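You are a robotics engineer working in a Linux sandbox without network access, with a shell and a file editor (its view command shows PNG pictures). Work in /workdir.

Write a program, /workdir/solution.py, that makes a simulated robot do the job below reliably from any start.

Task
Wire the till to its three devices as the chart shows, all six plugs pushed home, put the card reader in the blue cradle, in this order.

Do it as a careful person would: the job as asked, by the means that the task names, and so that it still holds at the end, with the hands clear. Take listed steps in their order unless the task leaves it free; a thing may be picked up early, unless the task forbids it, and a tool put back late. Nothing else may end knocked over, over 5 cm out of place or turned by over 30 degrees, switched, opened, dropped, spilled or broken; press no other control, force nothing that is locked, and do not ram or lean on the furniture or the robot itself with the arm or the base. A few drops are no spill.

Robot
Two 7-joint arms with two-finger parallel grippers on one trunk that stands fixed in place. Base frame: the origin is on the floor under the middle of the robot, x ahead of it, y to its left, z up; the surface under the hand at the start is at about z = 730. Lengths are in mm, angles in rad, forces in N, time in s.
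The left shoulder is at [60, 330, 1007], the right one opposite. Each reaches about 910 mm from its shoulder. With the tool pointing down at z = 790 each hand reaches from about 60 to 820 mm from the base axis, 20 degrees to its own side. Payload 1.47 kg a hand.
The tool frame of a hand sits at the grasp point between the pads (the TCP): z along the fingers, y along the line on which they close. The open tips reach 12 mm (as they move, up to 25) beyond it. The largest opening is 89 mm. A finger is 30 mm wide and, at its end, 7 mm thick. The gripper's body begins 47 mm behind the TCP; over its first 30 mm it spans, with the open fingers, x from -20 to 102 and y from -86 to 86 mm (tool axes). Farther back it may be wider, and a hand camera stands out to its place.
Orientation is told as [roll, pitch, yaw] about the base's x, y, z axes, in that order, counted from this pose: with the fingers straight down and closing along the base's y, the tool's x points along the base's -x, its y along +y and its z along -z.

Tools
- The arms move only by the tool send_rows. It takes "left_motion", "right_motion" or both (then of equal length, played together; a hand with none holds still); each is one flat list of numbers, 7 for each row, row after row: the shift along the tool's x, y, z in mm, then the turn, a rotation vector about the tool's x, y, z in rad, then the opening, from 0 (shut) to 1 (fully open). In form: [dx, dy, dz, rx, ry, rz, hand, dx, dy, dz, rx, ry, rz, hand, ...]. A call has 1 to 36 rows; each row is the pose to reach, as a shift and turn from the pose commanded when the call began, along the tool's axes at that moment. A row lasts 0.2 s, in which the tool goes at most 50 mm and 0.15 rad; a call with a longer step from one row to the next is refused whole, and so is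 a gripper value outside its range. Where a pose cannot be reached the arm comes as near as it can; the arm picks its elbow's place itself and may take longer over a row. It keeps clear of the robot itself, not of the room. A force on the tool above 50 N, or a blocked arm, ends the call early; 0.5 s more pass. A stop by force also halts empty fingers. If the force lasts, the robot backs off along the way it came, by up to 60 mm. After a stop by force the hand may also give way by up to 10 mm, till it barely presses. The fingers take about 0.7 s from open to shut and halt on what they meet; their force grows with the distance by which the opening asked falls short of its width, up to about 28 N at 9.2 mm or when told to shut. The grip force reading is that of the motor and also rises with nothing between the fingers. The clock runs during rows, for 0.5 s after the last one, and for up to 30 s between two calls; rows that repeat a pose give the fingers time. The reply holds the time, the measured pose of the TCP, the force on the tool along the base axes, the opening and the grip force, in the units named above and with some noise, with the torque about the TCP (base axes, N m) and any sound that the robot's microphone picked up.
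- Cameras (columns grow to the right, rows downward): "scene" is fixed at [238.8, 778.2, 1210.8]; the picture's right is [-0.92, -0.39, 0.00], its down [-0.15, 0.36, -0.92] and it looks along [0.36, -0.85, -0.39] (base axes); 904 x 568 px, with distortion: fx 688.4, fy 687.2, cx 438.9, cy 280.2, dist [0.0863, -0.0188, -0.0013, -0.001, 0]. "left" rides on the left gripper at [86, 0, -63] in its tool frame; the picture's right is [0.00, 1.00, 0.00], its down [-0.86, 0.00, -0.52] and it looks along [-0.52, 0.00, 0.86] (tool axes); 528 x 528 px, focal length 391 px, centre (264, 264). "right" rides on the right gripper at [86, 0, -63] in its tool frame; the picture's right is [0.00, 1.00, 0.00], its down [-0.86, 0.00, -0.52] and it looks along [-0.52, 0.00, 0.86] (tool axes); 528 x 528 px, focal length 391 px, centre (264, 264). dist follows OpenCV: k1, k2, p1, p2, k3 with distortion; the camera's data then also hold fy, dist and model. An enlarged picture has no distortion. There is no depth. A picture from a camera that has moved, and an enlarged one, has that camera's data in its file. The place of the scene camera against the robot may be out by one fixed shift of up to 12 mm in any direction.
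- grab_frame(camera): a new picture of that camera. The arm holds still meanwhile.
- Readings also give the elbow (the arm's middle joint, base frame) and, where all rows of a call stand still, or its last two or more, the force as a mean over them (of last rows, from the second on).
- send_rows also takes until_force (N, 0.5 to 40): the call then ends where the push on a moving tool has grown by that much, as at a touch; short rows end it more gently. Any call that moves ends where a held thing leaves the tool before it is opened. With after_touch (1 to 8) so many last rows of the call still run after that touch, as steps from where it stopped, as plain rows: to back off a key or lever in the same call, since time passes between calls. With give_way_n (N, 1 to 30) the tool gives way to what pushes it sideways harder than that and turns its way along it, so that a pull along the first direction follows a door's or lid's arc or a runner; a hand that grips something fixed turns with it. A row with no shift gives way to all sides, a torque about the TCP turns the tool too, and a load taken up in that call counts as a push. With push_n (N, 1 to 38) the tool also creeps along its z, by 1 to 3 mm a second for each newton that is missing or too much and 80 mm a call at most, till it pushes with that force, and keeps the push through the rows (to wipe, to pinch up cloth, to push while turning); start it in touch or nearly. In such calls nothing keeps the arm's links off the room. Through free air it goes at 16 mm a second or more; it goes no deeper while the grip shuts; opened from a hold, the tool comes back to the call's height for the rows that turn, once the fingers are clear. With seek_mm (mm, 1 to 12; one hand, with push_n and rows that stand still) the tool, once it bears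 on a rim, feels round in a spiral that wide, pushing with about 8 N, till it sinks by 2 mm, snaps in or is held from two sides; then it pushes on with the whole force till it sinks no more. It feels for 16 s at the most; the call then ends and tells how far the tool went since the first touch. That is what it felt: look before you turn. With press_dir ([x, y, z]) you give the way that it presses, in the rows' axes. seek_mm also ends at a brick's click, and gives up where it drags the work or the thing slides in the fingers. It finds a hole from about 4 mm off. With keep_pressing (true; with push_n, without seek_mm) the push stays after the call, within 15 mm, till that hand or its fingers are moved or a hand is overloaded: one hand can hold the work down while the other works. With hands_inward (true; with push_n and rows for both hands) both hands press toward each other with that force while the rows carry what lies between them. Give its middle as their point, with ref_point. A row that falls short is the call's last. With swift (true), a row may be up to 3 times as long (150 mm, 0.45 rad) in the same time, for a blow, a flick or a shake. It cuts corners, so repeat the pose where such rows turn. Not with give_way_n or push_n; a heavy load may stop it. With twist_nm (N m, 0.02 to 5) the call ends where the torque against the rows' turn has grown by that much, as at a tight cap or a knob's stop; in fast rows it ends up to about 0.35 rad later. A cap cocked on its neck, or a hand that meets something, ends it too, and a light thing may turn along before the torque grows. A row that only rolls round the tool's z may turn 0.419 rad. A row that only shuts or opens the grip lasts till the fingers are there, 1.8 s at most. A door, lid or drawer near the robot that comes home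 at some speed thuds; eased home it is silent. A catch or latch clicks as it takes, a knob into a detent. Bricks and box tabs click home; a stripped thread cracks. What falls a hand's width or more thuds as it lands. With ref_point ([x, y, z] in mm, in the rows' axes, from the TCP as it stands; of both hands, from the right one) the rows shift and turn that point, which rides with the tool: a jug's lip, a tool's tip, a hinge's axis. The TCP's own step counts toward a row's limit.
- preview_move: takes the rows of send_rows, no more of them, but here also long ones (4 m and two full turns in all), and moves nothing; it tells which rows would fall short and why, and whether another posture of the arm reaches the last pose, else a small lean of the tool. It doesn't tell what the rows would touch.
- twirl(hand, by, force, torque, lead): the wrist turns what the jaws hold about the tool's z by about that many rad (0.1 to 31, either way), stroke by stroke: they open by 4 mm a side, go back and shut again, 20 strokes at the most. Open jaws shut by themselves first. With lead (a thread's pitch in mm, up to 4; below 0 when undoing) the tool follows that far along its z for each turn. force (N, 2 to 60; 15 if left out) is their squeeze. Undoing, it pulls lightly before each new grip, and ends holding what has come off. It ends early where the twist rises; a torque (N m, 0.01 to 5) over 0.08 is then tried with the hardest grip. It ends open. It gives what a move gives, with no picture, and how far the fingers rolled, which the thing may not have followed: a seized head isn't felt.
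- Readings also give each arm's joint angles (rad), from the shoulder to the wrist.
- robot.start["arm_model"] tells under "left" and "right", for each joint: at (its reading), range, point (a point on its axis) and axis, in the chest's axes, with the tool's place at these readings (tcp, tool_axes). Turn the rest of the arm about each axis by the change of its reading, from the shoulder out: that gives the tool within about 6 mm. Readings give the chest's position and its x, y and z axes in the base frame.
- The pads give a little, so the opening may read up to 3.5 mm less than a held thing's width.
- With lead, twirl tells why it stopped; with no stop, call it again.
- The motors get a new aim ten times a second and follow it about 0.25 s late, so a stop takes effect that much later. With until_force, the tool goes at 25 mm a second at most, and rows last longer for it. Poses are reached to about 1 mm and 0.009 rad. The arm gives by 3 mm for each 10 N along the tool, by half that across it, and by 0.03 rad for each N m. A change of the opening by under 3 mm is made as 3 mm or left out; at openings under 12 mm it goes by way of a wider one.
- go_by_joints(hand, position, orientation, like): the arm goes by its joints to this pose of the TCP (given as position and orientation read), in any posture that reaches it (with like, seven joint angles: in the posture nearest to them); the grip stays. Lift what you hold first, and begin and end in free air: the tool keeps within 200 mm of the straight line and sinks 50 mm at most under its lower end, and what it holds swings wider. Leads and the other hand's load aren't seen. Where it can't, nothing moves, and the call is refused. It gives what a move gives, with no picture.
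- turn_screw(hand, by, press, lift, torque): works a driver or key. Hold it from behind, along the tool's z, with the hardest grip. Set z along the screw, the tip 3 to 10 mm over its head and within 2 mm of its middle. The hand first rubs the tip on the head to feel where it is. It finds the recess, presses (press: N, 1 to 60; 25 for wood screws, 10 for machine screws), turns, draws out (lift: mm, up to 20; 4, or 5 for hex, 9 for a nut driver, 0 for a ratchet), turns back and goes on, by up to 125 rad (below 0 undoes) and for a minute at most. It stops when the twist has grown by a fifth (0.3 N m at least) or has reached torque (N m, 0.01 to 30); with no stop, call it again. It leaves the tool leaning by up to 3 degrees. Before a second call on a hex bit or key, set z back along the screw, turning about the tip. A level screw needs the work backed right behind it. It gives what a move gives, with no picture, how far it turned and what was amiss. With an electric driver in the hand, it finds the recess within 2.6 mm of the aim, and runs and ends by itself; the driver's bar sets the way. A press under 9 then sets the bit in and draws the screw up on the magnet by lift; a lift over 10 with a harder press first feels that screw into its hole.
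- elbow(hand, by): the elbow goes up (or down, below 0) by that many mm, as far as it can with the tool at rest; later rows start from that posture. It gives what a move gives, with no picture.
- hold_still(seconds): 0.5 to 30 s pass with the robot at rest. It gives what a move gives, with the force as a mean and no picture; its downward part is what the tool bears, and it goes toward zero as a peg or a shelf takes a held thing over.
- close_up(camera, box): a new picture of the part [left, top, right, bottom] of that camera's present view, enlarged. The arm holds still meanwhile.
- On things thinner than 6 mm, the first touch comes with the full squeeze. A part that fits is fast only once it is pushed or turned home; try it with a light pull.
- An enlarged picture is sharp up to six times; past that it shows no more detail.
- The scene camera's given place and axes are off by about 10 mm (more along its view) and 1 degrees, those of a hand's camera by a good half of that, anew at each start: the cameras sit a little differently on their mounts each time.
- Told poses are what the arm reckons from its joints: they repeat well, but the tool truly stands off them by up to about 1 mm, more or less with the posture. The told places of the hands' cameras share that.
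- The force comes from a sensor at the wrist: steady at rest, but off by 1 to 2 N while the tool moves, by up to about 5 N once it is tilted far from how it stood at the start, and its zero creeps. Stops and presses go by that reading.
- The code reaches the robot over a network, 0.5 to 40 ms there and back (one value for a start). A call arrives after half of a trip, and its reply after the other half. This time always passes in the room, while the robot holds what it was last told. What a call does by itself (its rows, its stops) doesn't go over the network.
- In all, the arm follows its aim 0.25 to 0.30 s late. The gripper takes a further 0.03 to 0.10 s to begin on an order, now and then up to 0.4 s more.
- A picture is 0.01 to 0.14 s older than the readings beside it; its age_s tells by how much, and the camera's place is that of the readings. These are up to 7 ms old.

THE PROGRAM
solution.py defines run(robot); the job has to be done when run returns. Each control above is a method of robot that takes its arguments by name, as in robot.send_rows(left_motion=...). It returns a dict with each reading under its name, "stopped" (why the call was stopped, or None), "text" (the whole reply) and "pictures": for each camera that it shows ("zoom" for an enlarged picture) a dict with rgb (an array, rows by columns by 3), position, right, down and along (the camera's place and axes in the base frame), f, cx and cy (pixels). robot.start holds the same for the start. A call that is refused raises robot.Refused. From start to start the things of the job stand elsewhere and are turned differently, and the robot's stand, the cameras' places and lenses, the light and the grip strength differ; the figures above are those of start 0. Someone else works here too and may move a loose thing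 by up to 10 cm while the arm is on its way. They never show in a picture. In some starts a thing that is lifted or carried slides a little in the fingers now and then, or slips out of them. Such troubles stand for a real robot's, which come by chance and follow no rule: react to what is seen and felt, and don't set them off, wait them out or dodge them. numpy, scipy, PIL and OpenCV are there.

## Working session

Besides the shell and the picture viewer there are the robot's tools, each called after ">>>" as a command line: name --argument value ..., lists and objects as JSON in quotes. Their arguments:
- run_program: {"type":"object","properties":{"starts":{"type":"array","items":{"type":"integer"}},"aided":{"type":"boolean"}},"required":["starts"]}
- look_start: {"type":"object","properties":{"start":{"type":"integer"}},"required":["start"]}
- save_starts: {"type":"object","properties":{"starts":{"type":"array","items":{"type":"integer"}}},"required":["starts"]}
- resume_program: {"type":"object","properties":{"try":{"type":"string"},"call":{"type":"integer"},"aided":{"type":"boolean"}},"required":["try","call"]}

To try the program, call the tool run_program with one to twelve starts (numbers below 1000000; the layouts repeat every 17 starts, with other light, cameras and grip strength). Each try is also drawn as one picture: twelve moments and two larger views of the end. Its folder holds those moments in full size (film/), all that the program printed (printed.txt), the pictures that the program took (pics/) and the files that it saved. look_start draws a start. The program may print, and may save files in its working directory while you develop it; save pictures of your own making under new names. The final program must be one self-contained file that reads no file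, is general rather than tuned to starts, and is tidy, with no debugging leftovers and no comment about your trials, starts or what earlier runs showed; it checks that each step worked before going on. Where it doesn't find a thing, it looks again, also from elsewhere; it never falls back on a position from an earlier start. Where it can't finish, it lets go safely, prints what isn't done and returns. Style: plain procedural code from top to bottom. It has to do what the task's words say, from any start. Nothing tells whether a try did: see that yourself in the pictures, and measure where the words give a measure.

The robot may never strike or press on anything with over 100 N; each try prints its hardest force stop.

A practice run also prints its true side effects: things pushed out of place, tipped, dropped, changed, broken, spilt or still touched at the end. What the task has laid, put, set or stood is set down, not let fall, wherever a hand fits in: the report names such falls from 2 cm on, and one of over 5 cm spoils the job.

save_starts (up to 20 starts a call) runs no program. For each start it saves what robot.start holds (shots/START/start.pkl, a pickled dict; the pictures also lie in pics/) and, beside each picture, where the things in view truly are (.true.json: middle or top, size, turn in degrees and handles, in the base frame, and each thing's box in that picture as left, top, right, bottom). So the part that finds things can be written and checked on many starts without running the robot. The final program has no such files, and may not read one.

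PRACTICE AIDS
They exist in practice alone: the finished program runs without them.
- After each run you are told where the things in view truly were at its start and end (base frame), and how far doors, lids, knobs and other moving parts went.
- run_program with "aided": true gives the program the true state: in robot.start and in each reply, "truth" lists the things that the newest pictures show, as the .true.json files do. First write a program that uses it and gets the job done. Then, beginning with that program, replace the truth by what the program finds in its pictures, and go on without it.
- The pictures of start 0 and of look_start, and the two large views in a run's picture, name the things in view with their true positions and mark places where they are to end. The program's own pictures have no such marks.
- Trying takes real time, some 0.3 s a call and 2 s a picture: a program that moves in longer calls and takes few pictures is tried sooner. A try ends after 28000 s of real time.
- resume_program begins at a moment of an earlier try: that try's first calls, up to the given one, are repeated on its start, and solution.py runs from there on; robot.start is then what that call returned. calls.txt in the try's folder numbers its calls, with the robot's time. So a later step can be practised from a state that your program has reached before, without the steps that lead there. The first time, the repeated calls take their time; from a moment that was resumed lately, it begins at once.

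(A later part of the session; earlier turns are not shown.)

```bash
cd /workdir && cat src/e_things.py src/f_scene.py
```

```text
# ---------------------------------------------------------------- plugs, cables and the reader

def table_grid(low, high, step, height):
    """Points on a level plane; rows run along x, columns along y."""
    xs, ys = np.arange(low[0], high[0], step), np.arange(low[1], high[1], step)
    return np.stack(np.broadcast_arrays(xs[:, None], ys[None, :], state["table"] + height), axis=-1)


def balanced(view):
    """Red, green and blue of a picture as shares of the table's own colour."""
    if "balanced" not in view:
        view["balanced"] = cv2.GaussianBlur(view["rgb"], (0, 0), 0.6) / state["wood"][view["hand"]]
    return np.moveaxis(view["balanced"], 2, 0)


def tint(view, colour):
    """How much of a lead's colour each pixel holds, and which pixels have that colour."""
    red, green, blue = balanced(view)
    if colour == "yellow":
        return green - blue, (green - blue > 0.3 * green + 0.04) & (green > 0.72 * red)
    if colour == "red":
        return red - green, (red - green > 0.3 * red + 0.03) & (blue < 0.85 * red)
    return blue - 1.25 * red, blue - 2.3 * red > 0.08


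def plug_distance(colour, local):
    """Signed distance from a plug's body with its sleeve and the start of its cable."""
    body = box_distance(local, np.array([PLUG_LENGTH, LEADS[colour]["width"], PLUG_HEIGHT]) / 2, PLUG_ROUNDING)
    behind, off_axis = -local[..., 0] - PLUG_LENGTH / 2, np.hypot(local[..., 1], local[..., 2])
    sleeve = np.maximum(off_axis - 4.1 + 0.12 * behind, np.maximum(-behind, behind - SLEEVE_LENGTH))
    cable = np.maximum(off_axis - 2.0, np.maximum(-behind, behind - 2 * SLEEVE_LENGTH))
    return np.minimum(body, np.minimum(sleeve, cable))


def passing(colour, pose, origin, directions):
    """How far each ray passes from the plug's surface, and where along the plug."""
    origin, directions = (origin - pose[0]) @ pose[1], directions @ pose[1]
    nearest = (np.array([-5.0, 0, 0]) - origin) @ directions.T
    points = origin + (nearest[:, None] + np.arange(-24.0, 25.0))[..., None] * directions[:, None]
    distances = plug_distance(colour, points)
    return distances.min(axis=1), points[np.arange(len(points)), distances.argmin(axis=1), 0]


def colour_edges(view, colour, middle):
    """Outline, to a part of a pixel, of what has a lead's colour near this point."""
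    strength, mask = tint(view, colour)
    per_mm = view["f"] / np.linalg.norm(middle - camera_pose(view)[0])
    outlines = cv2.findContours(mask.astype(np.uint8), cv2.RETR_LIST, cv2.CHAIN_APPROX_NONE)[0]
    spots = np.concatenate([outline[:, 0] for outline in outlines if len(outline) > 15] + [np.zeros((0, 2), int)])
    spots = spots[(np.linalg.norm(spots - pixels(view, middle), axis=1) < 40 * per_mm) & in_picture(view, spots, 5)]
    spots = spots[::len(spots) // 400 + 1]
    if len(spots) < 20:
        return None
    smooth = cv2.GaussianBlur(mask.astype(np.float32), (0, 0), 1.5)
    inward = unit(np.stack(np.gradient(smooth)[::-1], axis=-1)[spots[:, 1], spots[:, 0]])
    steps = np.linspace(-1, 1, 17) * np.clip(0.7 * per_mm, 2.0, 4.0)
    rise = np.gradient(sample(strength.astype(np.float32), spots[:, None] + steps[:, None] * inward[:, None]), axis=1)
    weights = np.maximum(rise - 0.4 * rise.max(axis=1, keepdims=True), 0) + 1e-9
    return spots + (weights @ steps / weights.sum(axis=1))[:, None] * inward


def fit_plug(view, colour, guess, spread):
    """A plug's pose from its outline, and the share of the outline that was seen.

    `spread` tells how far the guess may be out along and about each of the plug's axes.
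    """
    spots = colour_edges(view, colour, guess[0])
    if spots is None:
        return guess, 0.0
    origin, directions = camera_pose(view)[0], rays(view, spots)
    pixel = np.linalg.norm(guess[0] - origin) / view["f"]
    fine = 0.1 + 0.35 * pixel
    step = np.zeros(6)
    for gate in (6.0, 3.0, 0.5 + 2 * fine):
        gap, along = passing(colour, nudged(guess, step * spread), origin, directions)
        used = (np.abs(gap) < gate) & (along > -PLUG_LENGTH / 2 - SLEEVE_LENGTH - 1)
        if used.sum() < 15:
            return guess, 0.0
        weight = np.sqrt(30 / used.sum()) / fine

        def misfit(trial):
            gaps = passing(colour, nudged(guess, trial * spread), origin, directions[used])[0]
            return np.r_[weight * gaps / (1 + (3 * gaps / gate) ** 2) ** 0.25, trial]

        step = least_squares(misfit, step, xtol=1e-3, ftol=1e-3, max_nfev=20).x
    pose = nudged(guess, step * spread)
    gap, along = passing(colour, pose, origin, directions)
    on_body = spots[(np.abs(gap) < 2.5 * fine) & (along > -PLUG_LENGTH / 2)] - pixels(view, pose[0])
    sectors = np.floor(np.arctan2(on_body[:, 1], on_body[:, 0]) / np.pi * 10)
    return pose, len(np.unique(sectors)) / 20


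def aim_plug(view, colour, middle):
    """The way a plug lying near this point points: its sleeve and cable are behind it, nothing is ahead."""
    half = LEADS[colour]["width"] / 2
    inside = [(x, y, 1) for x in (-12, 0, 12) for y in (2.5 - half, half - 2.5)] + [(x, 0, 2) for x in (-19, -23, -27, -31)]
    outside = [(x, y, -1) for x in (-10, 0, 10) for y in (-half - 6, half + 6)] + [(25, y, -1) for y in (-5, 0, 5)]
    probes = np.array(inside + outside + [(-26, -9, -1), (-26, 9, -1)], float)
    mask = cv2.GaussianBlur(tint(view, colour)[1].astype(np.float32), (0, 0), 0.7)
    poses = [(middle + [dx, dy, 0], axes) for axes in map(turned, np.radians(np.arange(-180, 180, 10)))
             for dx in (-4, -2, 0, 2, 4) for dy in (-4, -2, 0, 2, 4)]
    points = np.array([place + (probes * [1, 1, 0]) @ axes.T for place, axes in poses])
    scores = sample(mask, pixels(view, points)) @ probes[:, 2]
    return poses[scores.argmax()], scores.max() / probes[:, 2].clip(0).sum()


def hidden(view, points, boxes, margin):
    """Which points lie in or behind one of the boxes, as the camera sees them."""
    covered = np.zeros(view["rgb"].shape[:2], np.uint8)
    for pose, half in boxes:
        corners = pose[0] + (np.array(list(itertools.product((-1, 1), repeat=3))) * (half + margin)) @ pose[1].T
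        cv2.fillConvexPoly(covered, cv2.convexHull(np.clip(pixels(view, corners), -9999, 9999).astype(np.int32)), 1)
    return sample(covered, pixels(view, points)) > 0


def find_plugs(view, colour, low, high, covers):
    """All plugs of a colour that lie on this part of the table, the plainest first."""
    grid = table_grid(low, high, 1.0, PLUG_HEIGHT / 2)
    mask = (sample(tint(view, colour)[1].astype(np.float32), pixels(view, grid)) > 0.5) & ~hidden(view, grid, covers, 1.0)
    depth = cv2.distanceTransform(cv2.morphologyEx(mask.astype(np.uint8), cv2.MORPH_CLOSE, np.ones((7, 7))), cv2.DIST_L2, 5)
    cores, count = ndimage.label(depth > 5.0)
    found = []
    for label in range(1, count + 1):
        core = cores == label
        if 15 < core.sum() < 1200:
            guess, shape = aim_plug(view, colour, grid[core].mean(axis=0))
            if shape > 0.4:
                pose, seen = fit_plug(view, colour, guess, np.array([4, 4, 1.0, 0.03, 0.05, 0.25]))
                if seen > 0.4 and shape + seen > 1.1:
                    found.append({"colour": colour, "pose": pose, "score": shape + seen})
    return sorted(found, key=lambda plug: -plug["score"])


def reader_layers(along, across, blur):
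    """Shares of screen, white keys, coloured keys and casing on the reader's top."""
    def patch(x, y, half):
        return special.ndtr(-box_distance(np.stack([along - x, across - y], axis=-1), np.array(half), 2.0) / blur)

    columns = (-15.8, 0.0, 15.8)
    screen = patch(31.8, 0.0, (18.6, 22.8))
    white = sum(patch(x, y, (5.5, 7.1)) for x in (1.5, -10.9, -23.3, -35.7) for y in columns)
    coloured = [patch(-48.1, y, (5.5, 7.1)) for y in columns]
    return np.stack([screen, white, *coloured, 1 - screen - white - sum(coloured)], axis=-1)


def fit_reader(view, guess, spread):
    """The reader's pose from the pattern on its top, and how well that pattern matches."""
    along, across = (axis.ravel() for axis in np.meshgrid(np.arange(-56, 56.1, 1.0), np.arange(-25, 25.1, 1.0)))
    local = np.c_[along, across, np.full(len(along), READER_SIZE[2] / 2)]
    shown = in_picture(view, pixels(view, guess[0] + local @ guess[1].T), 12)
    if shown.mean() < 0.4:
        return guess, 0.0
    pixel = np.linalg.norm(guess[0] - camera_pose(view)[0]) / view["f"]
    step = np.zeros(6)
    for blur in (3.0, 1.5, 0.7):
        grey = cv2.GaussianBlur(view["grey"], (0, 0), blur / pixel)
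        layers = reader_layers(along[shown], across[shown], np.hypot(blur, pixel))
        basis = np.linalg.svd(layers, full_matrices=False)[0]

        def misfit(trial):
            place, axes = nudged(guess, trial * spread)
            values = ndimage.map_coordinates(grey, pixels(view, place + local[shown] @ axes.T).T[::-1], order=1, mode="nearest")
            return np.r_[(values - basis @ (basis.T @ values)) / (np.linalg.norm(values - values.mean()) + 100), 0.02 * trial]

        step = least_squares(misfit, step, xtol=1e-3, ftol=1e-4, max_nfev=20).x
    return nudged(guess, step * spread), 1 - np.linalg.norm(misfit(step)[:-6])


def find_reader(view, low, high, floor=0.0):
    """The reader lying face up on this part of the table, or None."""
    step = 2.0
    grid = table_grid(low, high, step, floor + READER_SIZE[2])
    top = sample(cv2.GaussianBlur(view["grey"], (0, 0), 1.0), pixels(view, grid))
    offsets = np.stack(np.meshgrid(*2 * [np.arange(-32, 33) * step], indexing="ij"), axis=-1)
    best_score, guess = 0.0, None
    for yaw in np.radians(np.arange(-180, 180, 6)):
        local = offsets @ turned(yaw)[:2, :2]
        on_top = np.all(np.abs(local) < READER_SIZE[:2] / 2 - 1, axis=-1).astype(np.float32)
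        look = reader_layers(local[..., 0], local[..., 1], 1.5) @ [0.8, 0.9, 0.4, 0.7, 0.4, 0.0]
        kernel = (look - look[on_top > 0].mean()) * on_top
        total, squares = cv2.filter2D(top, -1, on_top), cv2.filter2D(top * top, -1, on_top)
        spread = np.sqrt(np.maximum(squares - total ** 2 / on_top.sum(), 0) + 100 * on_top.sum())
        scores = cv2.filter2D(top, -1, kernel / np.linalg.norm(kernel)) / spread
        if scores.max() > best_score:
            best_score = scores.max()
            guess = grid[np.unravel_index(scores.argmax(), scores.shape)] - READER_SIZE[2] / 2 * Z, turned(yaw)
    if best_score < 0.6:
        return None
    pose, match = fit_reader(view, guess, np.array([4, 4, 3, 0.04, 0.03, 0.1]))
    print('reader', pose[0].round(1), round(heading(pose[1][:, 0]), 2), round(best_score, 2), round(match, 2))  #D
    return pose if match > 0.3 else None


# ---------------------------------------------------------------- what lies where

def fixed_boxes(extents):
    extents = np.array(extents, float)
    return [((state["origin"] + (low + high) / 2, np.eye(3)), (high - low) / 2) for low, high in zip(extents[:, ::2], extents[:, 1::2])]


def plug_box(colour, pose):
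    half = np.array([PLUG_LENGTH + SLEEVE_LENGTH + LEADS[colour]["tip"], LEADS[colour]["width"], PLUG_HEIGHT]) / 2
    return shifted(pose, pose[1][:, 0] * (LEADS[colour]["tip"] - SLEEVE_LENGTH) / 2), half


def seated_pose(socket):
    return state["sockets"][socket] - PLUG_LENGTH / 2 * X, np.eye(3)


def loose_boxes(scene, but=None):
    things = scene["plugs"] + ([scene["reader"]] if scene["reader"] else [])
    return [thing["box"] for thing in things if thing is not but]


def obstacles(scene, but=None):
    seated = [plug_box(socket[0], seated_pose(socket)) for socket in state["seated"]]
    return fixed_boxes(DEVICE_BOXES + BORDER_BOXES) + seated + loose_boxes(scene, but)


def distance_to(points, boxes):
    return min([box_distance((points - pose[0]) @ pose[1], half).min() for pose, half in boxes] + [1000.0])


def patch(pose, along, across, step=2.0):
    """Points of a rectangle in a thing's own level plane."""
    xs, ys = (np.linspace(*ends, int(abs(ends[1] - ends[0]) / step) + 2) for ends in (along, across))
    return pose[0] + np.array([(x, y, 0.0) for x in xs for y in ys]) @ pose[1].T


def on_map(layer, points):
    cells = np.round((points[..., :2] - state["origin"][:2] - FREE_STRETCH[0]) / MAP_STEP).astype(int)
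    inside = np.all((cells >= 0) & (cells < layer.shape), axis=-1)
    cells = np.clip(cells, 0, np.array(layer.shape) - 1)
    return layer[cells[..., 0], cells[..., 1]] & inside


def top_view(y, back=170.0, yaw=0.0):
    """A picture from above the counter, at this place along the row."""
    place = state["origin"] + [-back, y, 320.0]
    place[0] = min(place[0], 540.0)
    hand = state["busy"] if abs(place[1]) < 40 else "left" if place[1] > 0 else "right"
    travel(hand, (place, tool_axes(yaw)))
    view = look(hand)
    if hand not in state["wood"]:
        bare = table_grid(place[:2] - [60, 150], place[:2] + [120, 150], 4.0, 0.0)
        state["wood"][hand] = np.median(sample(view["rgb"], pixels(view, bare)).reshape(-1, 3), axis=0)
    return view


def read_scene(views):
    """The loose plugs, the reader and a map of the cables, from pictures taken from above."""
    low, high = state["origin"][:2] + FREE_STRETCH
    scene = {"plugs": [], "reader": None}
    covers = fixed_boxes(DEVICE_BOXES + BORDER_BOXES) + [plug_box(socket[0], seated_pose(socket)) for socket in state["seated"]]
    for view in sorted(views, key=lambda view: view["told"][0][1]):
        y = view["told"][0][1]
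        pose = find_reader(view, (low[0], max(y - 320, low[1] - 40)), (high[0], y + 320))
        if pose is not None:
            scene["reader"] = {"pose": pose, "box": (pose, READER_SIZE / 2)}
            covers.append(scene["reader"]["box"])
            break
    for colour in LEADS:
        found = [dict(plug, view=view) for view in views for plug in find_plugs(view, colour, low, high, covers)]
        kept = []
        for plug in sorted(found, key=lambda plug: abs(plug["pose"][0][1] - plug["view"]["told"][0][1]) / 1000 - plug["score"]):
            if len(kept) < len(free_sockets(colour)) and all(np.linalg.norm(plug["pose"][0] - other["pose"][0]) > 14 for other in kept):
                kept.append(dict(plug, box=plug_box(colour, plug["pose"])))
        scene["plugs"] += kept
    grid = table_grid(low, high, MAP_STEP, 2.0)
    nearest = np.argmin([np.abs(grid[..., 1] - view["told"][0][1]) + 1e4 * ~in_picture(view, pixels(view, grid)) for view in views], axis=0)
    scene["cable"] = {colour: np.zeros(grid.shape[:2], bool) for colour in LEADS}
    for (number, view), colour in itertools.product(enumerate(views), LEADS):
        plugs = [plug["box"] for plug in scene["plugs"] if plug["colour"] == colour]
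        coloured = sample(tint(view, colour)[1].astype(np.float32), pixels(view, grid)) > 0.3
        scene["cable"][colour] |= coloured & (nearest == number) & ~hidden(view, grid, covers + plugs, 2.0)
    scene["cables"] = np.any(list(scene["cable"].values()), axis=0)
    for plug in scene["plugs"]:
        top = patch(shifted(plug["pose"], 8 * Z), (-20, 12), (-6, 6))
        others = np.any([tint(plug["view"], colour)[1] for colour in LEADS if colour != plug["colour"]], axis=0)
        plug["buried"] = sample(others.astype(np.float32), pixels(plug["view"], top[None])).mean() > 0.04
    return scene


def free_sockets(colour):
    return [socket for socket in SOCKET_ROW if socket[0] == colour and socket not in state["seated"]]


def survey():
    """Look the counter over from above, and from more places while something is missing."""
    places = [-330.0, -125.0, 260.0]
    views = [top_view(y) for y in (places if state["busy"] == "right" else places[::-1])]
    scene = read_scene(views)
    for extra in ([(-440.0, 150.0), (-280.0, 130.0), (-145.0, 130.0)], [(30.0, 200.0), (175.0, 130.0), (420.0, 170.0)]):
        if len(scene["plugs"]) + len(state["seated"]) < len(SOCKET_ROW) or scene["reader"] is None:
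            views += [top_view(*place) for place in extra]
            scene = read_scene(views)
    show_scene(scene, views)  #D
    return scene
```

```bash
cd /workdir && cat src/g_plan.py
```

```text
# ---------------------------------------------------------------- planning

def finger_reach(opening):
    """How far the fingertips stand beyond the TCP."""
    return np.interp(opening, [0, 18, 31, 58, 89], [24.1, 24.9, 24.6, 21.3, 12.0])


def gripper_points(opening):
    """Points on the fingers, the gripper's body and its camera, in the tool frame."""
    tip, inner = finger_reach(opening), opening / 2
    sections = [(-15, 15, inner + 7, tip), (-15, 15, inner + 7, tip - 9), (-15, 15, inner + 14, tip - 11),
                (-15, 15, inner + 15, tip - 23), (-17, 17, inner + 20, tip - 35), (-20, 20, inner + 27, tip - 47),
                (-20, 20, 53 + 0.37 * opening, -37 - 0.29 * opening), (-28, 28, 53 + 0.37 * opening, -80), (-37, 37, 50, -137),
                (-57, -34, 17, -73), (-57, -34, 17, -115), (40, 102, 45, -62), (40, 115, 45, -95)]
    points = [(x, y, z) for low, high, half, z in sections for x in np.linspace(low, high, 5) for y in (-half, half)]
    points += [(x, y, z) for low, high, half, z in sections[6:] for x in (low, high) for y in (-half / 2, 0, half / 2)]
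    return np.array(points + [(x, y, tip) for x in (-15, 0, 15) for y in (-inner, inner)])


def clearance(poses, opening, boxes):
    points = gripper_points(opening)
    return distance_to(np.concatenate([place + points @ axes.T for place, axes in poses]), boxes)


def backed(tool, distance):
    return shifted(tool, -distance * tool[1][:, 2])


def level(pose):
    return pose[0], turned(heading(pose[1][:, 0]))


def grip_pose(pose, width, along, height, lean, flip):
    """The tool pose with the shut fingertips `height` over the table, on a thing at this pose."""
    axes = tool_axes(heading(pose[1][:, 0]) + flip * np.pi, lean)
    tips = pose[0] + along * level(pose)[1][:, 0]
    tips[2] = state["table"] + height + 15 * np.sin(lean)
    return tips - finger_reach(width) * axes[:, 2], axes


def grips(pose, boxes, width, openings, height, styles):
    """Ways for either hand to take a thing without touching the boxes, the easiest first.

    A style is (shift along the thing, lean of the tool, whether it faces backward, its cost).
    """
    found = []
    for along, lean, flip, cost in styles:
        tool = grip_pose(pose, width, along, height, lean, flip)
        way_in = [backed(tool, distance) for distance in (0, 12, 25, 45, HOVER)]
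        rooms = [(clearance(way_in, opening, boxes), opening) for opening in openings]
        room, opening = max(rooms, key=lambda pair: min(pair[0], 4.0) + 0.01 * pair[1])
        if room < 1.0:
            continue
        for hand, wrist in itertools.product(SIDE, (-2.5, 2.5)):
            joints, strain = path_strain(hand, [overhead(way_in[-1]), way_in[-1], tool], wrist)
            if strain < MOST_STRAIN:
                found.append({"hand": hand, "wrist": joints[6], "tool": tool, "hold": compose(inverse(tool), level(pose)),
                              "width": width, "opening": opening, "style": (along, height, lean, flip), "strain": strain,
                              "cost": cost + 0.3 * max(6.0 - room, 0) + setbacks(pose[0], hand) + 0.05 * (hand != state["busy"])})
    return sorted(found, key=lambda grip: grip["cost"] + grip["strain"])


def setbacks(place, hand):
    """What earlier failures near this place add to the cost of trying there again."""
    return sum(1.0 + (hand == then) for spot, then in state["setbacks"] if np.linalg.norm(spot - place) < 15)


def holding(grip, pose):
    """The tool pose that puts the held thing at this pose."""
    return compose(pose, inverse(grip["hold"]))


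def carry_cost(grip, poses, boxes):
    """The cost of a grip that also has to bring its thing through these poses."""
    tools = [holding(grip, pose) for pose in poses]
    room = clearance(tools + [backed(tools[-1], 40)], grip["width"] + 14, boxes)
    if room < 1.0:
        return np.inf
    return grip["cost"] + 0.3 * max(5.0 - room, 0) + max(grip["strain"], path_strain(grip["hand"], tools, grip["wrist"])[1])


def plug_grips(scene, plug):
    width = LEADS[plug["colour"]]["width"]
    styles = [(-7.0, 0.17, 0, 0.0), (-7.0, 0.33, 0, 0.6), (-7.0, 0.17, 1, 1.0), (-15.0, 0.17, 0, 1.5)]
    return grips(plug["pose"], obstacles(scene, plug), width, (width + 18, width + 9), 1.2, styles)


def crowding(scene, colour, pose, layer):
    """How much cable lies where the fingers have to stand beside a plug: 0 for none, 1 for a length."""
    half = LEADS[colour]["width"] / 2
    sides = np.concatenate([patch(pose, (-24, 10), (side * (half + 2), side * (half + 17))) for side in (-1, 1)])
    return min(on_map(layer, sides).mean() / 0.12, 1.5)


def before_socket(socket):
    """Points of the room that the hand and its plug need before a socket."""
    return patch((state["sockets"][socket] - 14 * Z, np.eye(3)), (-88, 0), (-30, 30), 8.0)


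def blocks(box, socket):
    return distance_to(before_socket(socket), [box]) < 3


def rear(pose):
    return pose[0] - (PLUG_LENGTH / 2 + SLEEVE_LENGTH) * pose[1][:, 0]


def overstretch(scene, plug, pose):
    """How far the other end of the lead would have to follow if this plug were at the pose."""
    colour = plug["colour"]
    ends = [other["pose"] for other in scene["plugs"] if other["colour"] == colour and other is not plug]
    ends += [seated_pose(socket) for socket in state["seated"] if socket[0] == colour]
    return max([np.linalg.norm(rear(end) - rear(pose)) - 0.9 * LEADS[colour]["cable"] for end in ends] + [0.0])


def pairs(scene):
    """Each loose plug with its socket: of a lead's two plugs, the left one goes to the left socket."""
    for colour in LEADS:
        plugs = sorted((plug for plug in scene["plugs"] if plug["colour"] == colour), key=lambda plug: -plug["pose"][0][1])
        sockets = sorted(free_sockets(colour), key=lambda socket: -SOCKET_ROW[socket])
        if len(plugs) == 1:
            sockets = [min(sockets, key=lambda socket: abs(state["sockets"][socket][1] - plugs[0]["pose"][0][1]))]
        yield from zip(plugs, sockets)


def spot_cost(scene, plug, pose):
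    """How poor a place on the table is to leave a plug at."""
    colour, box = plug["colour"], plug_box(plug["colour"], pose)
    place = pose[0] - state["origin"]
    if not (FREE_STRETCH[0, 0] + 45 < place[0] < -65 and FREE_STRETCH[0, 1] + 70 < place[1] < FREE_STRETCH[1, 1] - 70):
        return np.inf
    if distance_to(patch(pose, (-35, 30), (-30, 30), 10.0), obstacles(scene, plug)) < 5:
        return np.inf
    foreign = np.any([layer for name, layer in scene["cable"].items() if name != colour], axis=0)
    return (3 * sum(blocks(box, socket) for socket in SOCKET_ROW if socket not in state["seated"] and socket != plug["socket"])
            + crowding(scene, colour, pose, foreign) + on_map(foreign, patch(pose, (-25, 25), (-9, 9))).any()
            + overstretch(scene, plug, pose) / 15)


def plug_spots(scene, plug):
    """Places to leave a plug at, pointing at the devices and on the way to its socket; the best first."""
    spots = []
    start, goal = plug["pose"][0], state["sockets"][plug["socket"]]
    for x, y in itertools.product((-125.0, -160.0, -195.0), np.arange(-460.0, 520.0, 25.0)):
        pose = state["origin"] + [x, y, PLUG_HEIGHT / 2], np.eye(3)
        detour = np.linalg.norm(pose[0] - goal) + 0.5 * np.linalg.norm(pose[0] - start)
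        if detour < 1.5 * np.linalg.norm(goal - start) + 300:
            spots.append((spot_cost(scene, plug, pose) + detour / 400, pose))
    return sorted((spot for spot in spots if np.isfinite(spot[0])), key=lambda spot: spot[0])


def plan_insert(scene, plug):
    socket = plug["socket"]
    if any(blocks(box, socket) for box in loose_boxes(scene, plug)):
        return None
    home = seated_pose(socket)
    boxes = fixed_boxes(DEVICE_BOXES + BORDER_BOXES)
    options = [(carry_cost(grip, [shifted(home, np.array([-70, 0, 25])), home], boxes), grip) for grip in plug["grips"]]
    cost, grip = min(options + [(np.inf, None)], key=lambda option: option[0])
    return {"do": insert_plug, "thing": plug, "grip": grip, "cost": cost + overstretch(scene, plug, home) / 50}


def plan_shift(scene, plug):
    """Lay a plug down elsewhere: out of the way, turned round or within the other hand's reach."""
    best = None
    boxes = obstacles(scene, plug)
    for cost, spot in plug_spots(scene, plug)[:30] if plug["grips"] else []:
        if best and cost > best["cost"]:
            break
        if np.linalg.norm(spot[0] - plug["pose"][0]) < 30 and angle_between(spot[1], plug["pose"][1]) < 0.3:
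            continue
        for grip in plug["grips"][:6]:
            total = cost + carry_cost(grip, [spot], boxes)
            if total < (best["cost"] if best else np.inf):
                best = {"do": shift_plug, "thing": plug, "grip": grip, "spot": spot, "cost": total}
    return best


def cable_course(layer, pose):
    """Poses along a plug's cable, facing the plug, as far as it can be followed on the map."""
    course, yaw, lost = [rear(pose)], heading(-pose[1][:, 0]), 0
    while len(course) < 40 and lost < 5:
        turns = np.linspace(-0.7, 0.7, 15)
        ways = np.stack([np.cos(yaw + turns), np.sin(yaw + turns), 0 * turns], axis=1)
        hits = on_map(layer, course[-1] + np.arange(3.0, 13.0)[:, None, None] * ways).sum(axis=0) * np.cos(turns)
        lost = 0 if hits.max() > 3 else lost + 1
        if not lost:
            yaw += np.average(turns, weights=(hits / hits.max()) ** 6)
        course.append(course[-1] + 5 * turned(yaw)[:, 0])
    course = np.array(course[:len(course) - lost])
    course[:, 2] = state["table"] + 2
    return [(here, turned(heading(ahead - behind))) for ahead, here, behind in zip(course, course[2:], course[4:])]


def plan_pull(scene, plug):
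    """Draw a plug that the fingers cannot get at into the open, by its cable."""
    best = None
    colour, boxes = plug["colour"], obstacles(scene, plug)
    hemmed_in = plug["pose"][0][0] > state["origin"][0] - 25
    backward = np.pi if hemmed_in else heading(-plug["pose"][1][:, 0])
    draws = [length * turned(backward + turn)[:, 0] for length in range(50, 190, 20)
             for turn in ((0.0,) if hemmed_in else (0.0, -0.5, 0.5, -1.0, 1.0))]
    draws = sorted(((spot_cost(scene, plug, shifted(plug["pose"], draw)) + np.linalg.norm(draw) / 150, draw) for draw in draws),
                   key=lambda pair: pair[0])
    for number, pose in list(enumerate(cable_course(scene["cable"][colour], plug["pose"])))[2::2]:
        sides = np.concatenate([patch(pose, (-16, 16), (7 * side, 20 * side)) for side in (-1, 1)])
        cost = number / 20 + 25 * on_map(scene["cables"], sides).mean()
        if best and cost > best["cost"]:
            continue
        for grip in grips(pose, boxes, 4.0, (24.0,), 0.5, [(0.0, 0.0, 0, 0.0), (0.0, 0.12, 0, 0.3)])[:2]:
            for draw_cost, draw in draws[:4]:
                if pose[0][0] + draw[0] > state["origin"][0] + FREE_STRETCH[0, 0] + 10:
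                    total = cost + draw_cost + carry_cost(grip, [shifted(pose, draw / 2), shifted(pose, draw)], boxes)
                    if total < (best["cost"] if best else np.inf):
                        best = {"do": pull_plug, "thing": plug, "grip": grip, "draw": draw, "cable": pose, "cost": total}
    return best


def reader_grips(scene):
    reader = scene["reader"]
    styles = [(along * (1 - 2 * flip), lean, flip, abs(along) / 50 + lean)
              for flip in (0, 1) for lean in (0.0, 0.17, 0.33, 0.48) for along in (0.0, -22.0, 22.0)]
    height = reader["pose"][0][2] - state["table"] - READER_SIZE[2] / 2 + 11.5
    return grips(reader["pose"], obstacles(scene, reader), READER_SIZE[1], (80.0, 68.0), height, styles)


def reader_spots(scene):
    """Free places for the reader, away from the cables and the sockets; the best first."""
    reader, spots = scene["reader"], []
    boxes = obstacles(scene, reader)
    for x, y, yaw in itertools.product(np.arange(-225.0, 0, 15.0), np.arange(-500.0, -150, 15.0), np.radians(np.arange(0, 180, 30))):
        pose = state["origin"] + [x, y, READER_SIZE[2] / 2], turned(yaw)
        outline = patch(shifted(pose, -6 * Z), (-68, 68), (-38, 38), 12.0)
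        if outline[:, 0].min() > state["origin"][0] + FREE_STRETCH[0, 0] - 5 and distance_to(outline, boxes) > 3:
            spots.append((20 * on_map(scene["cables"], patch(pose, (-66, 66), (-36, 36), 4.0)).mean() + (y + 500) / 300
                          + 3 * sum(blocks((pose, READER_SIZE / 2), socket) for socket in SOCKET_ROW if socket not in state["seated"])
                          + np.linalg.norm(pose[0] - reader["pose"][0]) / 400, pose))
    return sorted(spots, key=lambda spot: spot[0])


def plan_reader_aside(scene, lengthwise=False):
    """Lay the reader on a free place; `lengthwise` has it end up in line with the cradle."""
    best = None
    reader, ways = scene["reader"], reader_grips(scene)[:6]
    spots = [spot for spot in reader_spots(scene) if not lengthwise or abs(spot[1][1][0, 0]) > 0.8]
    for cost, spot in spots[:40]:
        if best and cost > best["cost"]:
            break
        for grip, flip in itertools.product(ways, (0, 1)):
            goal = spot[0], spot[1] @ turned(flip * np.pi)
            turn = angle_between(goal[1], reader["pose"][1])
            total = cost + 0.2 * turn + carry_cost(grip, [goal], obstacles(scene, reader)) if turn < 2.2 else np.inf
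            if total < (best["cost"] if best else np.inf):
                best = {"do": shift_reader, "thing": reader, "grip": grip, "spot": goal, "cost": total}
    return best


def pocket_pose(grip):
    """Where the reader lies in the cradle, the way round that this grip brings it."""
    return state["sockets"]["red", "cradle"] + POCKET + READER_SIZE[2] / 2 * Z, turned(grip["style"][3] * np.pi)


def plan_cradle(scene):
    boxes = fixed_boxes(DEVICE_BOXES + BORDER_BOXES)
    options = [(carry_cost(grip, [shifted(pocket_pose(grip), np.array(shift)) for shift in ([-165, 0, 26], [0, 0, 26], [0, 0, 0])], boxes), grip)
               for grip in reader_grips(scene)]
    cost, grip = min(options + [(np.inf, None)], key=lambda option: option[0])
    return {"do": cradle_reader, "thing": scene["reader"], "grip": grip, "cost": cost} if np.isfinite(cost) else None


def reader_in_the_way(scene):
    """Whether the reader lies on a cable or before a socket."""
    reader = scene["reader"]
    around = on_map(scene["cables"], patch(reader["pose"], (-66, 66), (-35, 35))).sum()
    return around > 6 or any(blocks(reader["box"], socket) for socket in SOCKET_ROW if socket not in state["seated"])


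def plan_wiring(scene):
    """The cheapest next step toward having every plug in its socket."""
    plans = []
    for plug, socket in pairs(scene):
        plug["socket"], plug["grips"] = socket, plug_grips(scene, plug)
    if scene["reader"] and state["reader_moves"] < 3:
        hampered = any(not plug["grips"] and distance_to(plug["pose"][0], [scene["reader"]["box"]]) < 45 for plug in scene["plugs"])
        plan = plan_reader_aside(scene) if hampered or reader_in_the_way(scene) else None
        if plan:
            return plan
    for plug in scene["plugs"]:
        hard = crowding(scene, plug["colour"], plug["pose"], scene["cables"]) + 5 * plug["buried"]
        direct = plan_insert(scene, plug)
        blocking = any(blocks(plug["box"], other["socket"]) for other in scene["plugs"] if other is not plug)
        options = [(direct, hard)]
        if blocking or (direct and direct["cost"] > 2):
            options.append((plan_shift(scene, plug), hard + 1.0))
        if not plug["grips"] or plug["buried"]:
            options.append((plan_pull(scene, plug), 3.0 if plug["buried"] else -2.0))
        elif setbacks(plug["pose"][0], None):
            options.append((plan_pull(scene, plug), 2.0))
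        plans += [dict(plan, cost=plan["cost"] + extra) for plan, extra in options if plan and np.isfinite(plan["cost"])]
    for plan in plans: print('  plan', plan['do'].__name__, plan['thing']['colour'], plan['thing']['socket'][1], plan['grip']['hand'], np.round(plan['grip']['style'], 2), round(plan['cost'], 2))  #D
    return min(plans, key=lambda plan: plan["cost"], default=None)
```

```bash
cd /workdir && cat src/h_do.py src/y_debug.py
```

```text
# ---------------------------------------------------------------- handling

def over_table(hand, opening):
    """Height of the fingertips' lowest corner over the table."""
    place, axes = tool_pose(hand)
    return (place + axes[:, 2] * finger_reach(opening))[2] - 15 * abs(axes[2, 0]) - state["table"]


def lower(hand, depth, force=3.0):
    """Go gently down by `depth` at most; tells whether something was touched."""
    goal = shifted(tool_pose(hand), -depth * Z)
    if depth > 14 and not move(hand, shifted(goal, 10 * Z), step=5.0, until_force=force + 1):
        return True
    move(hand, goal, step=1.5, until_force=force)
    return bool(state["reply"]["stopped"])


def let_go(hand, opening):
    """Open the fingers and draw them off the way they came."""
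    set_fingers(hand, opening)
    move(hand, backed(tool_pose(hand), 20), step=5.0, until_force=8.0)
    move(hand, backed(tool_pose(hand), 50))
    state["load"] = None


def set_down(hand, opening):
    """Lower what the hand holds until it rests, and let go."""
    if grip_width(hand) > 2:
        lower(hand, max(over_table(hand, grip_width(hand)), 0) + 3)
    let_go(hand, opening)


def hover(grip):
    """Bring the hand over its grip with the fingers ready, and take a picture."""
    hand, above = grip["hand"], backed(grip["tool"], HOVER)
    if not (travel(hand, above, grip["wrist"]) or move(hand, above)):
        return None
    return look(hand)


def reaimed(grip, pose):
    """The same grip on a thing that has been seen more exactly, or None if it has been moved."""
    along, height, lean, flip = grip["style"]
    tool = grip_pose(pose, grip["width"], along, height, lean, flip)
    print('  reaim', (tool[0] - grip['tool'][0]).round(1), round(angle_between(tool[1], grip['tool'][1]), 3))  #D
    if np.linalg.norm(tool[0] - grip["tool"][0]) > 10 or angle_between(tool[1], grip["tool"][1]) > 0.3:
        return None
    return dict(grip, tool=tool, hold=compose(inverse(tool), level(pose)))


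def reach_down(grip, gap):
    """Bring the open fingers down round a thing until they touch the table, then `gap` up again."""
    hand = grip["hand"]
    move(hand, backed(grip["tool"], HOVER - 25), opening=grip["opening"], rest=2)
    move(hand, backed(grip["tool"], 35), step=20.0)
    if not move(hand, backed(grip["tool"], 7), step=5.0, until_force=4.0) and over_table(hand, grip["opening"]) > 9:
        return False
    move(hand, shifted(grip["tool"], 4 * Z), step=2.0, until_force=4.0)
    lower(hand, over_table(hand, grip["opening"]) + 3.5)
    height = over_table(hand, grip["opening"])
    print('  touch', round(height, 1))  #D
    move(hand, shifted(tool_pose(hand), gap * Z))
    return height < 8


def take_plug(plug, grip):
    """Pick a plug up by its sides; gives the grip as it turned out, or None."""
    colour, view = plug["colour"], hover(grip)
    if view is None:
        return None
    pose, seen = fit_plug(view, colour, plug["pose"], np.array([4, 4, 1.5, 0.03, 0.05, 0.15]))
    check_truth(colour + ' plug', pose, seen)  #D
    grip = reaimed(grip, pose) if seen > 0.4 else None
    if grip is None:
        return None
    hand = grip["hand"]
    if reach_down(grip, 2.0):
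        state["load"] = grip
        width = set_fingers(hand, 0.0)
        if width > grip["width"] + 1.2 and over_table(hand, width) < 4:
            set_fingers(hand, grip["opening"])
            move(hand, shifted(tool_pose(hand), 4.5 * Z))
            width = set_fingers(hand, 0.0)
        if -3.0 < width - grip["width"] < 1.2:
            grip["hold"] = compose(inverse(tool_pose(hand)), level(pose))
            return grip
    let_go(hand, grip["opening"])
    return None


def still_held(grip):
    return abs(grip_width(grip["hand"]) - grip["width"] + 1) < 3


def held_pose(grip):
    return compose(tool_pose(grip["hand"]), grip["hold"])


def carry(grip, poses, step=25.0):
    """Take the held thing through these poses, stopping if it catches or slips out."""
    for pose in poses:
        goal = holding(grip, pose)
        if not (move(grip["hand"], goal, step=step, until_force=CARRY_FORCE) and still_held(grip)):
            return False
    return True


def way_to(grip, goal, height, back):
    """Poses that lift the held thing to `height`, keep it `back` from the devices and end over the goal."""
    start, limit = held_pose(grip), state["origin"][0] - back
    up = np.array([start[0][0], start[0][1], state["table"] + height])
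    poses = [(up, start[1])]
    if up[0] > limit + 5:
        poses.append((np.r_[limit, up[1:]], start[1]))
    return poses + [(np.array([min(goal[0][0], limit), goal[0][1], up[2]]), goal[1])]


def see_in_hand(grip, colour, view):
    """Measure how the plug sits between the fingers; tells whether it was seen."""
    hand = grip["hand"]
    place, axes = grip["hold"]
    between_pads = place * [1, 0, 1], axes
    for spread in ((1.5, 0.3, 0.7, 0.01, 0.02, 0.01), (4.0, 0.4, 3.0, 0.01, 0.2, 0.02)):
        pose, seen = fit_plug(view, colour, compose(tool_pose(hand), between_pads), np.array(spread))
        print('  in hand', (compose(inverse(tool_pose(hand)), pose)[0] - between_pads[0]).round(2), cv2.Rodrigues(axes.T @ tool_pose(hand)[1].T @ pose[1])[0].ravel().round(3), seen)  #D
        if seen > 0.75:
            break
    if seen > 0.5:
        grip["hold"] = compose(inverse(tool_pose(hand)), pose)
    return seen > 0.5


def push(hand, force, **options):
    """Press toward the devices; tells whether a plug was heard to snap in."""
    still = [0.0] * 6 + [state["opening"][hand] / FULL_OPENING]
    reply = act("send_rows", **{hand + "_motion": still * 5}, push_n=force, press_dir=(tool_pose(hand)[1].T @ X).tolist(), **options)
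    return "snap" in reply["text"] or "click" in reply["text"]


def push_home(grip, socket):
    """Line the held plug up with its socket by eye, then feel it in and push it home."""
    hand, colour = grip["hand"], socket[0]
    tip = LEADS[colour]["tip"]
    for seek in (3.0, 5.0, 5.0):
        if not carry(grip, [shifted(seated_pose(socket), np.array([-tip - 29, 0, -1.5]))], step=5.0):
            return False
        view = look(hand, held_pose(grip)[0] + 8 * X, 70.0)
        seen = see_in_hand(grip, colour, view)
        place = find_socket([view], colour, state["sockets"][socket], 1.5)
        show_in_hand(view, grip, colour, place)  #D
        if not seen:
            return False
        if place is not None:
            state["sockets"][socket] = place
        home = seated_pose(socket)
        if clearance([holding(grip, home)], grip["width"], fixed_boxes(DEVICE_BOXES)) < 2:
            return False
        for gap in (16.0, 8.0, 3.0):
            move(hand, holding(grip, shifted(home, -(tip + gap) * X)), step=4.0, until_force=CARRY_FORCE)
        print('  before push', (held_pose(grip)[0] - home[0] + tip * X).round(2))  #D
        snapped = push(hand, 24.0, seek_mm=seek)
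        short = (home[0] - held_pose(grip)[0])[0]
        print('  after push', snapped, (held_pose(grip)[0] - home[0]).round(2))  #D
        if not snapped and short < tip - 4:
            snapped = push(hand, 34.0)
            short = (home[0] - held_pose(grip)[0])[0]
            print('  after push 2', snapped, (held_pose(grip)[0] - home[0]).round(2))  #D
        if snapped or short < 1:
            return True
        if not (move(hand, shifted(tool_pose(hand), -(tip + 8) * X), step=3.0, until_force=25.0) and still_held(grip)):
            return False
    return False


def looks_seated(view, socket):
    """Whether the picture shows a plug in the socket, close against the device."""
    home = seated_pose(socket)
    pose, seen = fit_plug(view, socket[0], home, np.array([3.0, 1.0, 0.7, 0.03, 0.03, 0.03]))
    print('  seated?', socket, (pose[0] - home[0]).round(2), cv2.Rodrigues(pose[1])[0].ravel().round(3), seen)  #D
    return seen > 0.4 and np.linalg.norm(pose[0] - home[0]) < 3


def insert_plug(plan):
    plug, socket = plan["thing"], plan["thing"]["socket"]
    grip = take_plug(plug, plan["grip"])
    if grip is None:
        return False
    hand = grip["hand"]
    before = shifted(seated_pose(socket), -60 * X)
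    if carry(grip, way_to(grip, before, 48.0, 75.0)) and push_home(grip, socket):
        let_go(hand, grip["width"] + 16)
        if looks_seated(look(hand, seated_pose(socket)[0], 80.0), socket):
            state["seated"].add(socket)
            return True
        return False
    if still_held(grip) and held_pose(grip)[0][0] > state["origin"][0] - 100:
        carry(grip, [shifted(held_pose(grip), (state["origin"][0] - 110 - held_pose(grip)[0][0]) * X)])
    set_down(hand, grip["opening"])
    return False


def shift_plug(plan):
    grip = take_plug(plan["thing"], plan["grip"])
    if grip is None:
        return False
    arrived = carry(grip, way_to(grip, plan["spot"], 42.0, 75.0))
    set_down(grip["hand"], grip["opening"])
    return arrived


def pull_plug(plan):
    grip, colour, pose = plan["grip"], plan["thing"]["colour"], plan["cable"]
    view = hover(grip)
    if view is None:
        return False
    points = patch(pose, (-12, 12), (-9, 9), 1.0)
    cable = points[sample(tint(view, colour)[1].astype(np.float32), pixels(view, points[None]))[0] > 0.5]
    grip = reaimed(grip, (cable.mean(axis=0), pose[1])) if len(cable) > 40 else None
    if grip is None:
        return False
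    hand, drawn = grip["hand"], False
    if reach_down(grip, 1.0):
        state["load"] = grip
        if 0.5 < set_fingers(hand, 0.0) < 6:
            start = shifted(tool_pose(hand), 4 * Z)
            drawn = move(hand, start) and move(hand, shifted(start, plan["draw"]), step=5.0, until_force=CARRY_FORCE)
    let_go(hand, grip["opening"])
    return drawn


def take_reader(reader, grip):
    """Pick the reader up by its sides; gives the grip as it turned out, or None."""
    view = hover(grip)
    if view is None:
        return None
    pose, match = fit_reader(view, reader["pose"], np.array([4, 4, 2, 0.04, 0.03, 0.1]))
    check_truth('card reader', pose, match)  #D
    grip = reaimed(grip, pose) if match > 0.3 else None
    if grip is None:
        return None
    hand = grip["hand"]
    move(hand, backed(grip["tool"], HOVER - 25), opening=grip["opening"], rest=2)
    move(hand, backed(grip["tool"], 35), step=20.0)
    if move(hand, grip["tool"], step=5.0, until_force=4.0):
        state["load"] = grip
        set_fingers(hand, 0.0)
        if still_held(grip):
            grip["hold"] = compose(inverse(tool_pose(hand)), pose)
            return grip
    let_go(hand, grip["opening"])
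    return None


def see_reader_in_hand(grip):
    pose, match = fit_reader(look(grip["hand"]), held_pose(grip), np.array([6, 1, 3, 0.02, 0.1, 0.02]))
    print('  reader in hand', (pose[0] - held_pose(grip)[0]).round(1), cv2.Rodrigues(held_pose(grip)[1].T @ pose[1])[0].ravel().round(3), round(match, 2))  #D
    if match > 0.3:
        grip["hold"] = compose(inverse(tool_pose(grip["hand"])), pose)
    return match > 0.3


def shift_reader(plan):
    grip = take_reader(plan["thing"], plan["grip"])
    if grip is None:
        return False
    state["reader_moves"] += 1
    arrived = carry(grip, way_to(grip, plan["spot"], READER_SIZE[2] / 2 + 20, 75.0))
    arrived = arrived and carry(grip, [shifted(plan["spot"], 20 * Z)])
    set_down(grip["hand"], grip["opening"])
    return arrived


def lies_in_cradle(hand):
    """Whether the reader is seen lying flat on the floor of the cradle's pocket."""
    floor = state["sockets"]["red", "cradle"] + POCKET
    travel(hand, looking_at(floor + 28 * Z, 250, 0.8, 0.0))
    pose = find_reader(look(hand), floor[:2] - 90, floor[:2] + 90, floor[2] - state["table"])
    if pose is None:
        return False
    offset = pose[0] - floor - READER_SIZE[2] / 2 * Z
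    print('  in cradle?', offset.round(1), pose[1][:, 2].round(3))  #D
    return bool(np.all(np.abs(offset) < [10, 7, 4]) and pose[1][2, 2] > np.cos(0.07))


def cradle_reader(plan):
    grip = take_reader(plan["thing"], plan["grip"])
    if grip is None:
        return False
    hand, pocket = grip["hand"], pocket_pose(grip)
    over = shifted(pocket, 27 * Z)
    before = shifted(over, -165 * X)
    if carry(grip, way_to(grip, before, READER_SIZE[2] / 2 + 37, 77.0)) and see_reader_in_hand(grip) and carry(grip, [before, over]):
        for _ in range(3):
            if not (see_reader_in_hand(grip) and carry(grip, [shifted(pocket, 23 * Z)])):
                break
            lower(hand, 27.0)
            print('  lowered', (held_pose(grip)[0] - pocket[0]).round(1))  #D
            if held_pose(grip)[0][2] < pocket[0][2] + 4.5:
                let_go(hand, READER_SIZE[1] + 14)
                return lies_in_cradle(hand)
            carry(grip, [over])
    if still_held(grip) and held_pose(grip)[0][0] > before[0][0] + 5:
        carry(grip, [shifted(held_pose(grip), 5 * Z), shifted(before, np.array([-60, 0, 5]))])
    set_down(hand, grip["opening"])
    return False


# ---------------------------------------------------------------- the job

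def perform(plan):
    print('DO', plan['do'].__name__, plan['thing'].get('colour', ''), plan['thing'].get('socket', ''), plan['grip']['hand'], np.round(plan['grip']['style'], 2), plan['thing']['pose'][0].round(), plan['spot'][0].round() if 'spot' in plan else '', 'call', state['calls'])  #D
    done = plan["do"](plan)
    print('RESULT', done)  #D
    if not done:
        state["setbacks"].append((plan["thing"]["pose"][0], plan["grip"]["hand"]))
        state["setbacks"] += [(plan["cable"][0], plan["grip"]["hand"])] if "cable" in plan else []
    return done


def check_wiring():
    """Look at every seated plug again, and forget those that are not in place."""
    for socket in sorted(state["seated"], key=lambda socket: SIDE[state["busy"]] * -SOCKET_ROW[socket]):
        home = seated_pose(socket)[0]
        hand = "left" if home[1] > 0 else "right"
        travel(hand, looking_at(home, 270, 0.9, 0.0))
        if not looks_seated(look(hand, home, 80.0), socket):
            state["seated"].discard(socket)


def wire_till():
    idle = 0
    for _ in range(40):
        if len(state["seated"]) < len(SOCKET_ROW):
            plan = plan_wiring(survey())
            idle = 0 if plan else idle + 1
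            if idle == 2:
                return False
            if plan:
                perform(plan)
        else:
            check_wiring()
            if len(state["seated"]) == len(SOCKET_ROW):
                return True
    return False


def stow_reader():
    for _ in range(8):
        scene = survey()
        plan = scene["reader"] and (plan_cradle(scene) or plan_reader_aside(scene, lengthwise=True))
        if plan and perform(plan) and plan["do"] is cradle_reader:
            return True
    return False


def run(robot):
    state.clear()
    state.update(robot=robot, reply=robot.start, opening=dict.fromkeys(SIDE, FULL_OPENING), table=730.0, busy="left",
                 camera_fix={}, lens={}, wood={}, seated=set(), setbacks=[], reader_moves=0, load=None)
    start_debug()  #D
    wired = stowed = False
    try:
        wired = find_devices() and wire_till()
        stowed = wired and stow_reader()
    except robot.Refused as refusal:
        print("The robot refused a move:", refusal)
        if state["load"]:
            set_down(state["load"]["hand"], state["load"]["opening"])
    for hand in SIDE:
        rest(hand)
    for colour, device in SOCKET_ROW:
        if (colour, device) not in state["seated"]:
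            print(f"Not done: the {colour} plug is not in the {device}.")
    print("The till is wired and the card reader lies in its cradle." if stowed else "Not done: the card reader is not in its cradle.")
import time, pickle  #D
def trace(control, arguments):  #D
    r = state["reply"]; hand = arguments.get('hand') or ('left' if 'left_motion' in arguments else 'right' if 'right_motion' in arguments else state.get('last_hand', 'left')); state['last_hand'] = hand; state['calls'] = state.get('calls', 0) + 1  #D
    extra = [l for l in r['text'].split('\n') if 'heard' in l or 'went since' in l or 'short' in l]  #D
    opts = {k: v for k, v in arguments.items() if k in ('until_force', 'push_n', 'seek_mm')}  #D
    if control != 'hold_still': print(f"   {r['time_s']:.0f} {hand[0]} {control[:4]} {r[hand + '_position']} {r[hand + '_orientation']} F{r[hand + '_ft_force']} w{r[hand + '_gripper_width']} j3,7 {r[hand + '_joint angles'][2]},{r[hand + '_joint angles'][6]} {opts or ''} {(r['stopped'] or '')[:110]} {extra or ''}")  #D
import builtins  #D
def print(*a):  #D
    line = ' '.join(str(b) for b in a)  #D
    if 'logfile' in state: state['logfile'].write(line + '\n'); state['logfile'].flush()  #D
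    if 'logfile' not in state or line.startswith(('Not done', 'The ')): builtins.print(line)  #D
def start_debug():  #D
    state['logfile'] = open('log.txt', 'w'); state['n'] = 0; state['truth'] = []; state['t0'] = time.time(); robot = state['robot']  #D
    for name in ('grab_frame', 'close_up'):  #D
        def wrapped(f=getattr(robot, name), **k):  #D
            r = f(**k); state['calls'] = state.get('calls', 0) + 1; state['truth'] = r.get('truth', []); return r  #D
        setattr(robot, name, wrapped)  #D
def keep(name, image, data):  #D
    state['n'] = state.get('n', 0) + 1; name = f"d{state['n']:02d}_{name}"; print('  saved', name, 'real', round(time.time() - state.get('t0', 0)))  #D
    cv2.imwrite(name + '.jpg', np.clip(image, 0, 255).astype('u1')[:, :, ::-1])  #D
    slim = lambda v: {k: (x.astype('u1') if k == 'rgb' else x) for k, x in v.items() if k not in ('balanced', 'grey')}  #D
    data = dict(data, views=[slim(v) for v in data['views']], state={k: v for k, v in state.items() if k not in ('robot', 'logfile', 'lens', 'reply', 'load')}, reply={k: v for k, v in state['reply'].items() if k != 'pictures'})  #D
    pickle.dump(data, open(name + '.pkl', 'wb'))  #D
def check_truth(name, pose, score):  #D
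    T = [t for t in state.get('truth', []) if t['name'] == name]  #D
    cen = pose[0] + (pose[1][:, 0] * (LEADS[name.split()[0]]['tip'] - 10) / 2 if 'plug' in name else 0)  #D
    if T: t = min(T, key=lambda t: np.linalg.norm(cen - t['centre'])); print('  truth', name, (cen - t['centre']).round(1), round((np.degrees(heading(pose[1][:, 0])) - t['yaw'] + 90) % 360 - 180, 1), t['centre'], t['tilt'], round(score, 2))  #D
def show_scene(scene, views):  #D
    low, high = state['origin'][:2] + FREE_STRETCH + [[-30, 0], [0, 0]]; grid = table_grid(low, high, 1.0, 4.0)  #D
    nearest = np.argmin([np.abs(grid[..., 1] - v['told'][0][1]) + 1e4 * ~in_picture(v, pixels(v, grid)) for v in views], axis=0)  #D
    im = np.ascontiguousarray(sum(sample(v['rgb'], pixels(v, grid)) * (nearest == i)[..., None] for i, v in enumerate(views)).astype('u1'))  #D
    for t in scene['plugs'] + ([scene['reader']] if scene['reader'] else []):  #D
        (p, R), h = t['box']; q = p + np.array([[1, 1, 0], [1.3, 0, 0], [1, -1, 0], [-1, -1, 0], [-1, 1, 0]]) * (h + 3) @ R.T  #D
        cv2.polylines(im, [(q[:, :2] - low)[:, ::-1].round().astype('i4')], True, (255, 0, 255) if t.get('buried') else (0, 255, 0))  #D
    print('SCENE', len(views), [(p['colour'][0], *(p['pose'][0] - state['origin']).round().astype(int).tolist(), round(np.degrees(heading(p['pose'][1][:, 0]))), round(float(p['score']), 2), 'B' * bool(p['buried'])) for p in scene['plugs']])  #D
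    keep('scene', im[::-1, ::-1], dict(views=views))  #D
def show_in_hand(view, grip, colour, place):  #D
    im = view['rgb'].astype('u1').copy(); pose = held_pose(grip); v, u = np.mgrid[0:528:2, 0:528:2]  #D
    near = np.hypot(u - pixels(view, pose[0])[0], v - pixels(view, pose[0])[1]) < 190; sp = np.c_[u[near], v[near]][::3]  #D
    gap = passing(colour, pose, camera_pose(view)[0], rays(view, sp))[0]; im[tuple(sp[np.abs(gap) < .12].T[::-1])] = (0, 255, 0)  #D
    if place is not None:  #D
        h = np.array(LEADS[colour]['hole']) / 2; cv2.polylines(im, [pixels(view, place + np.array([[0, a * h[0], b * h[1]] for a, b in ((1, 1), (1, -1), (-1, -1), (-1, 1))])).round().astype('i4')], True, (0, 255, 255))  #D
    print('  cam in tool', compose(inverse(tool_pose(grip['hand'])), view['told'])[0].round(2), (cv2.Rodrigues(CAMERA_AXES.T @ tool_pose(grip['hand'])[1].T @ view['told'][1])[0].ravel() * 1000).round(1))  #D
    check_truth(colour + ' plug', pose, 0); keep('hand', im[::-1, ::-1], dict(views=[view], grip=grip, colour=colour))  #D
```

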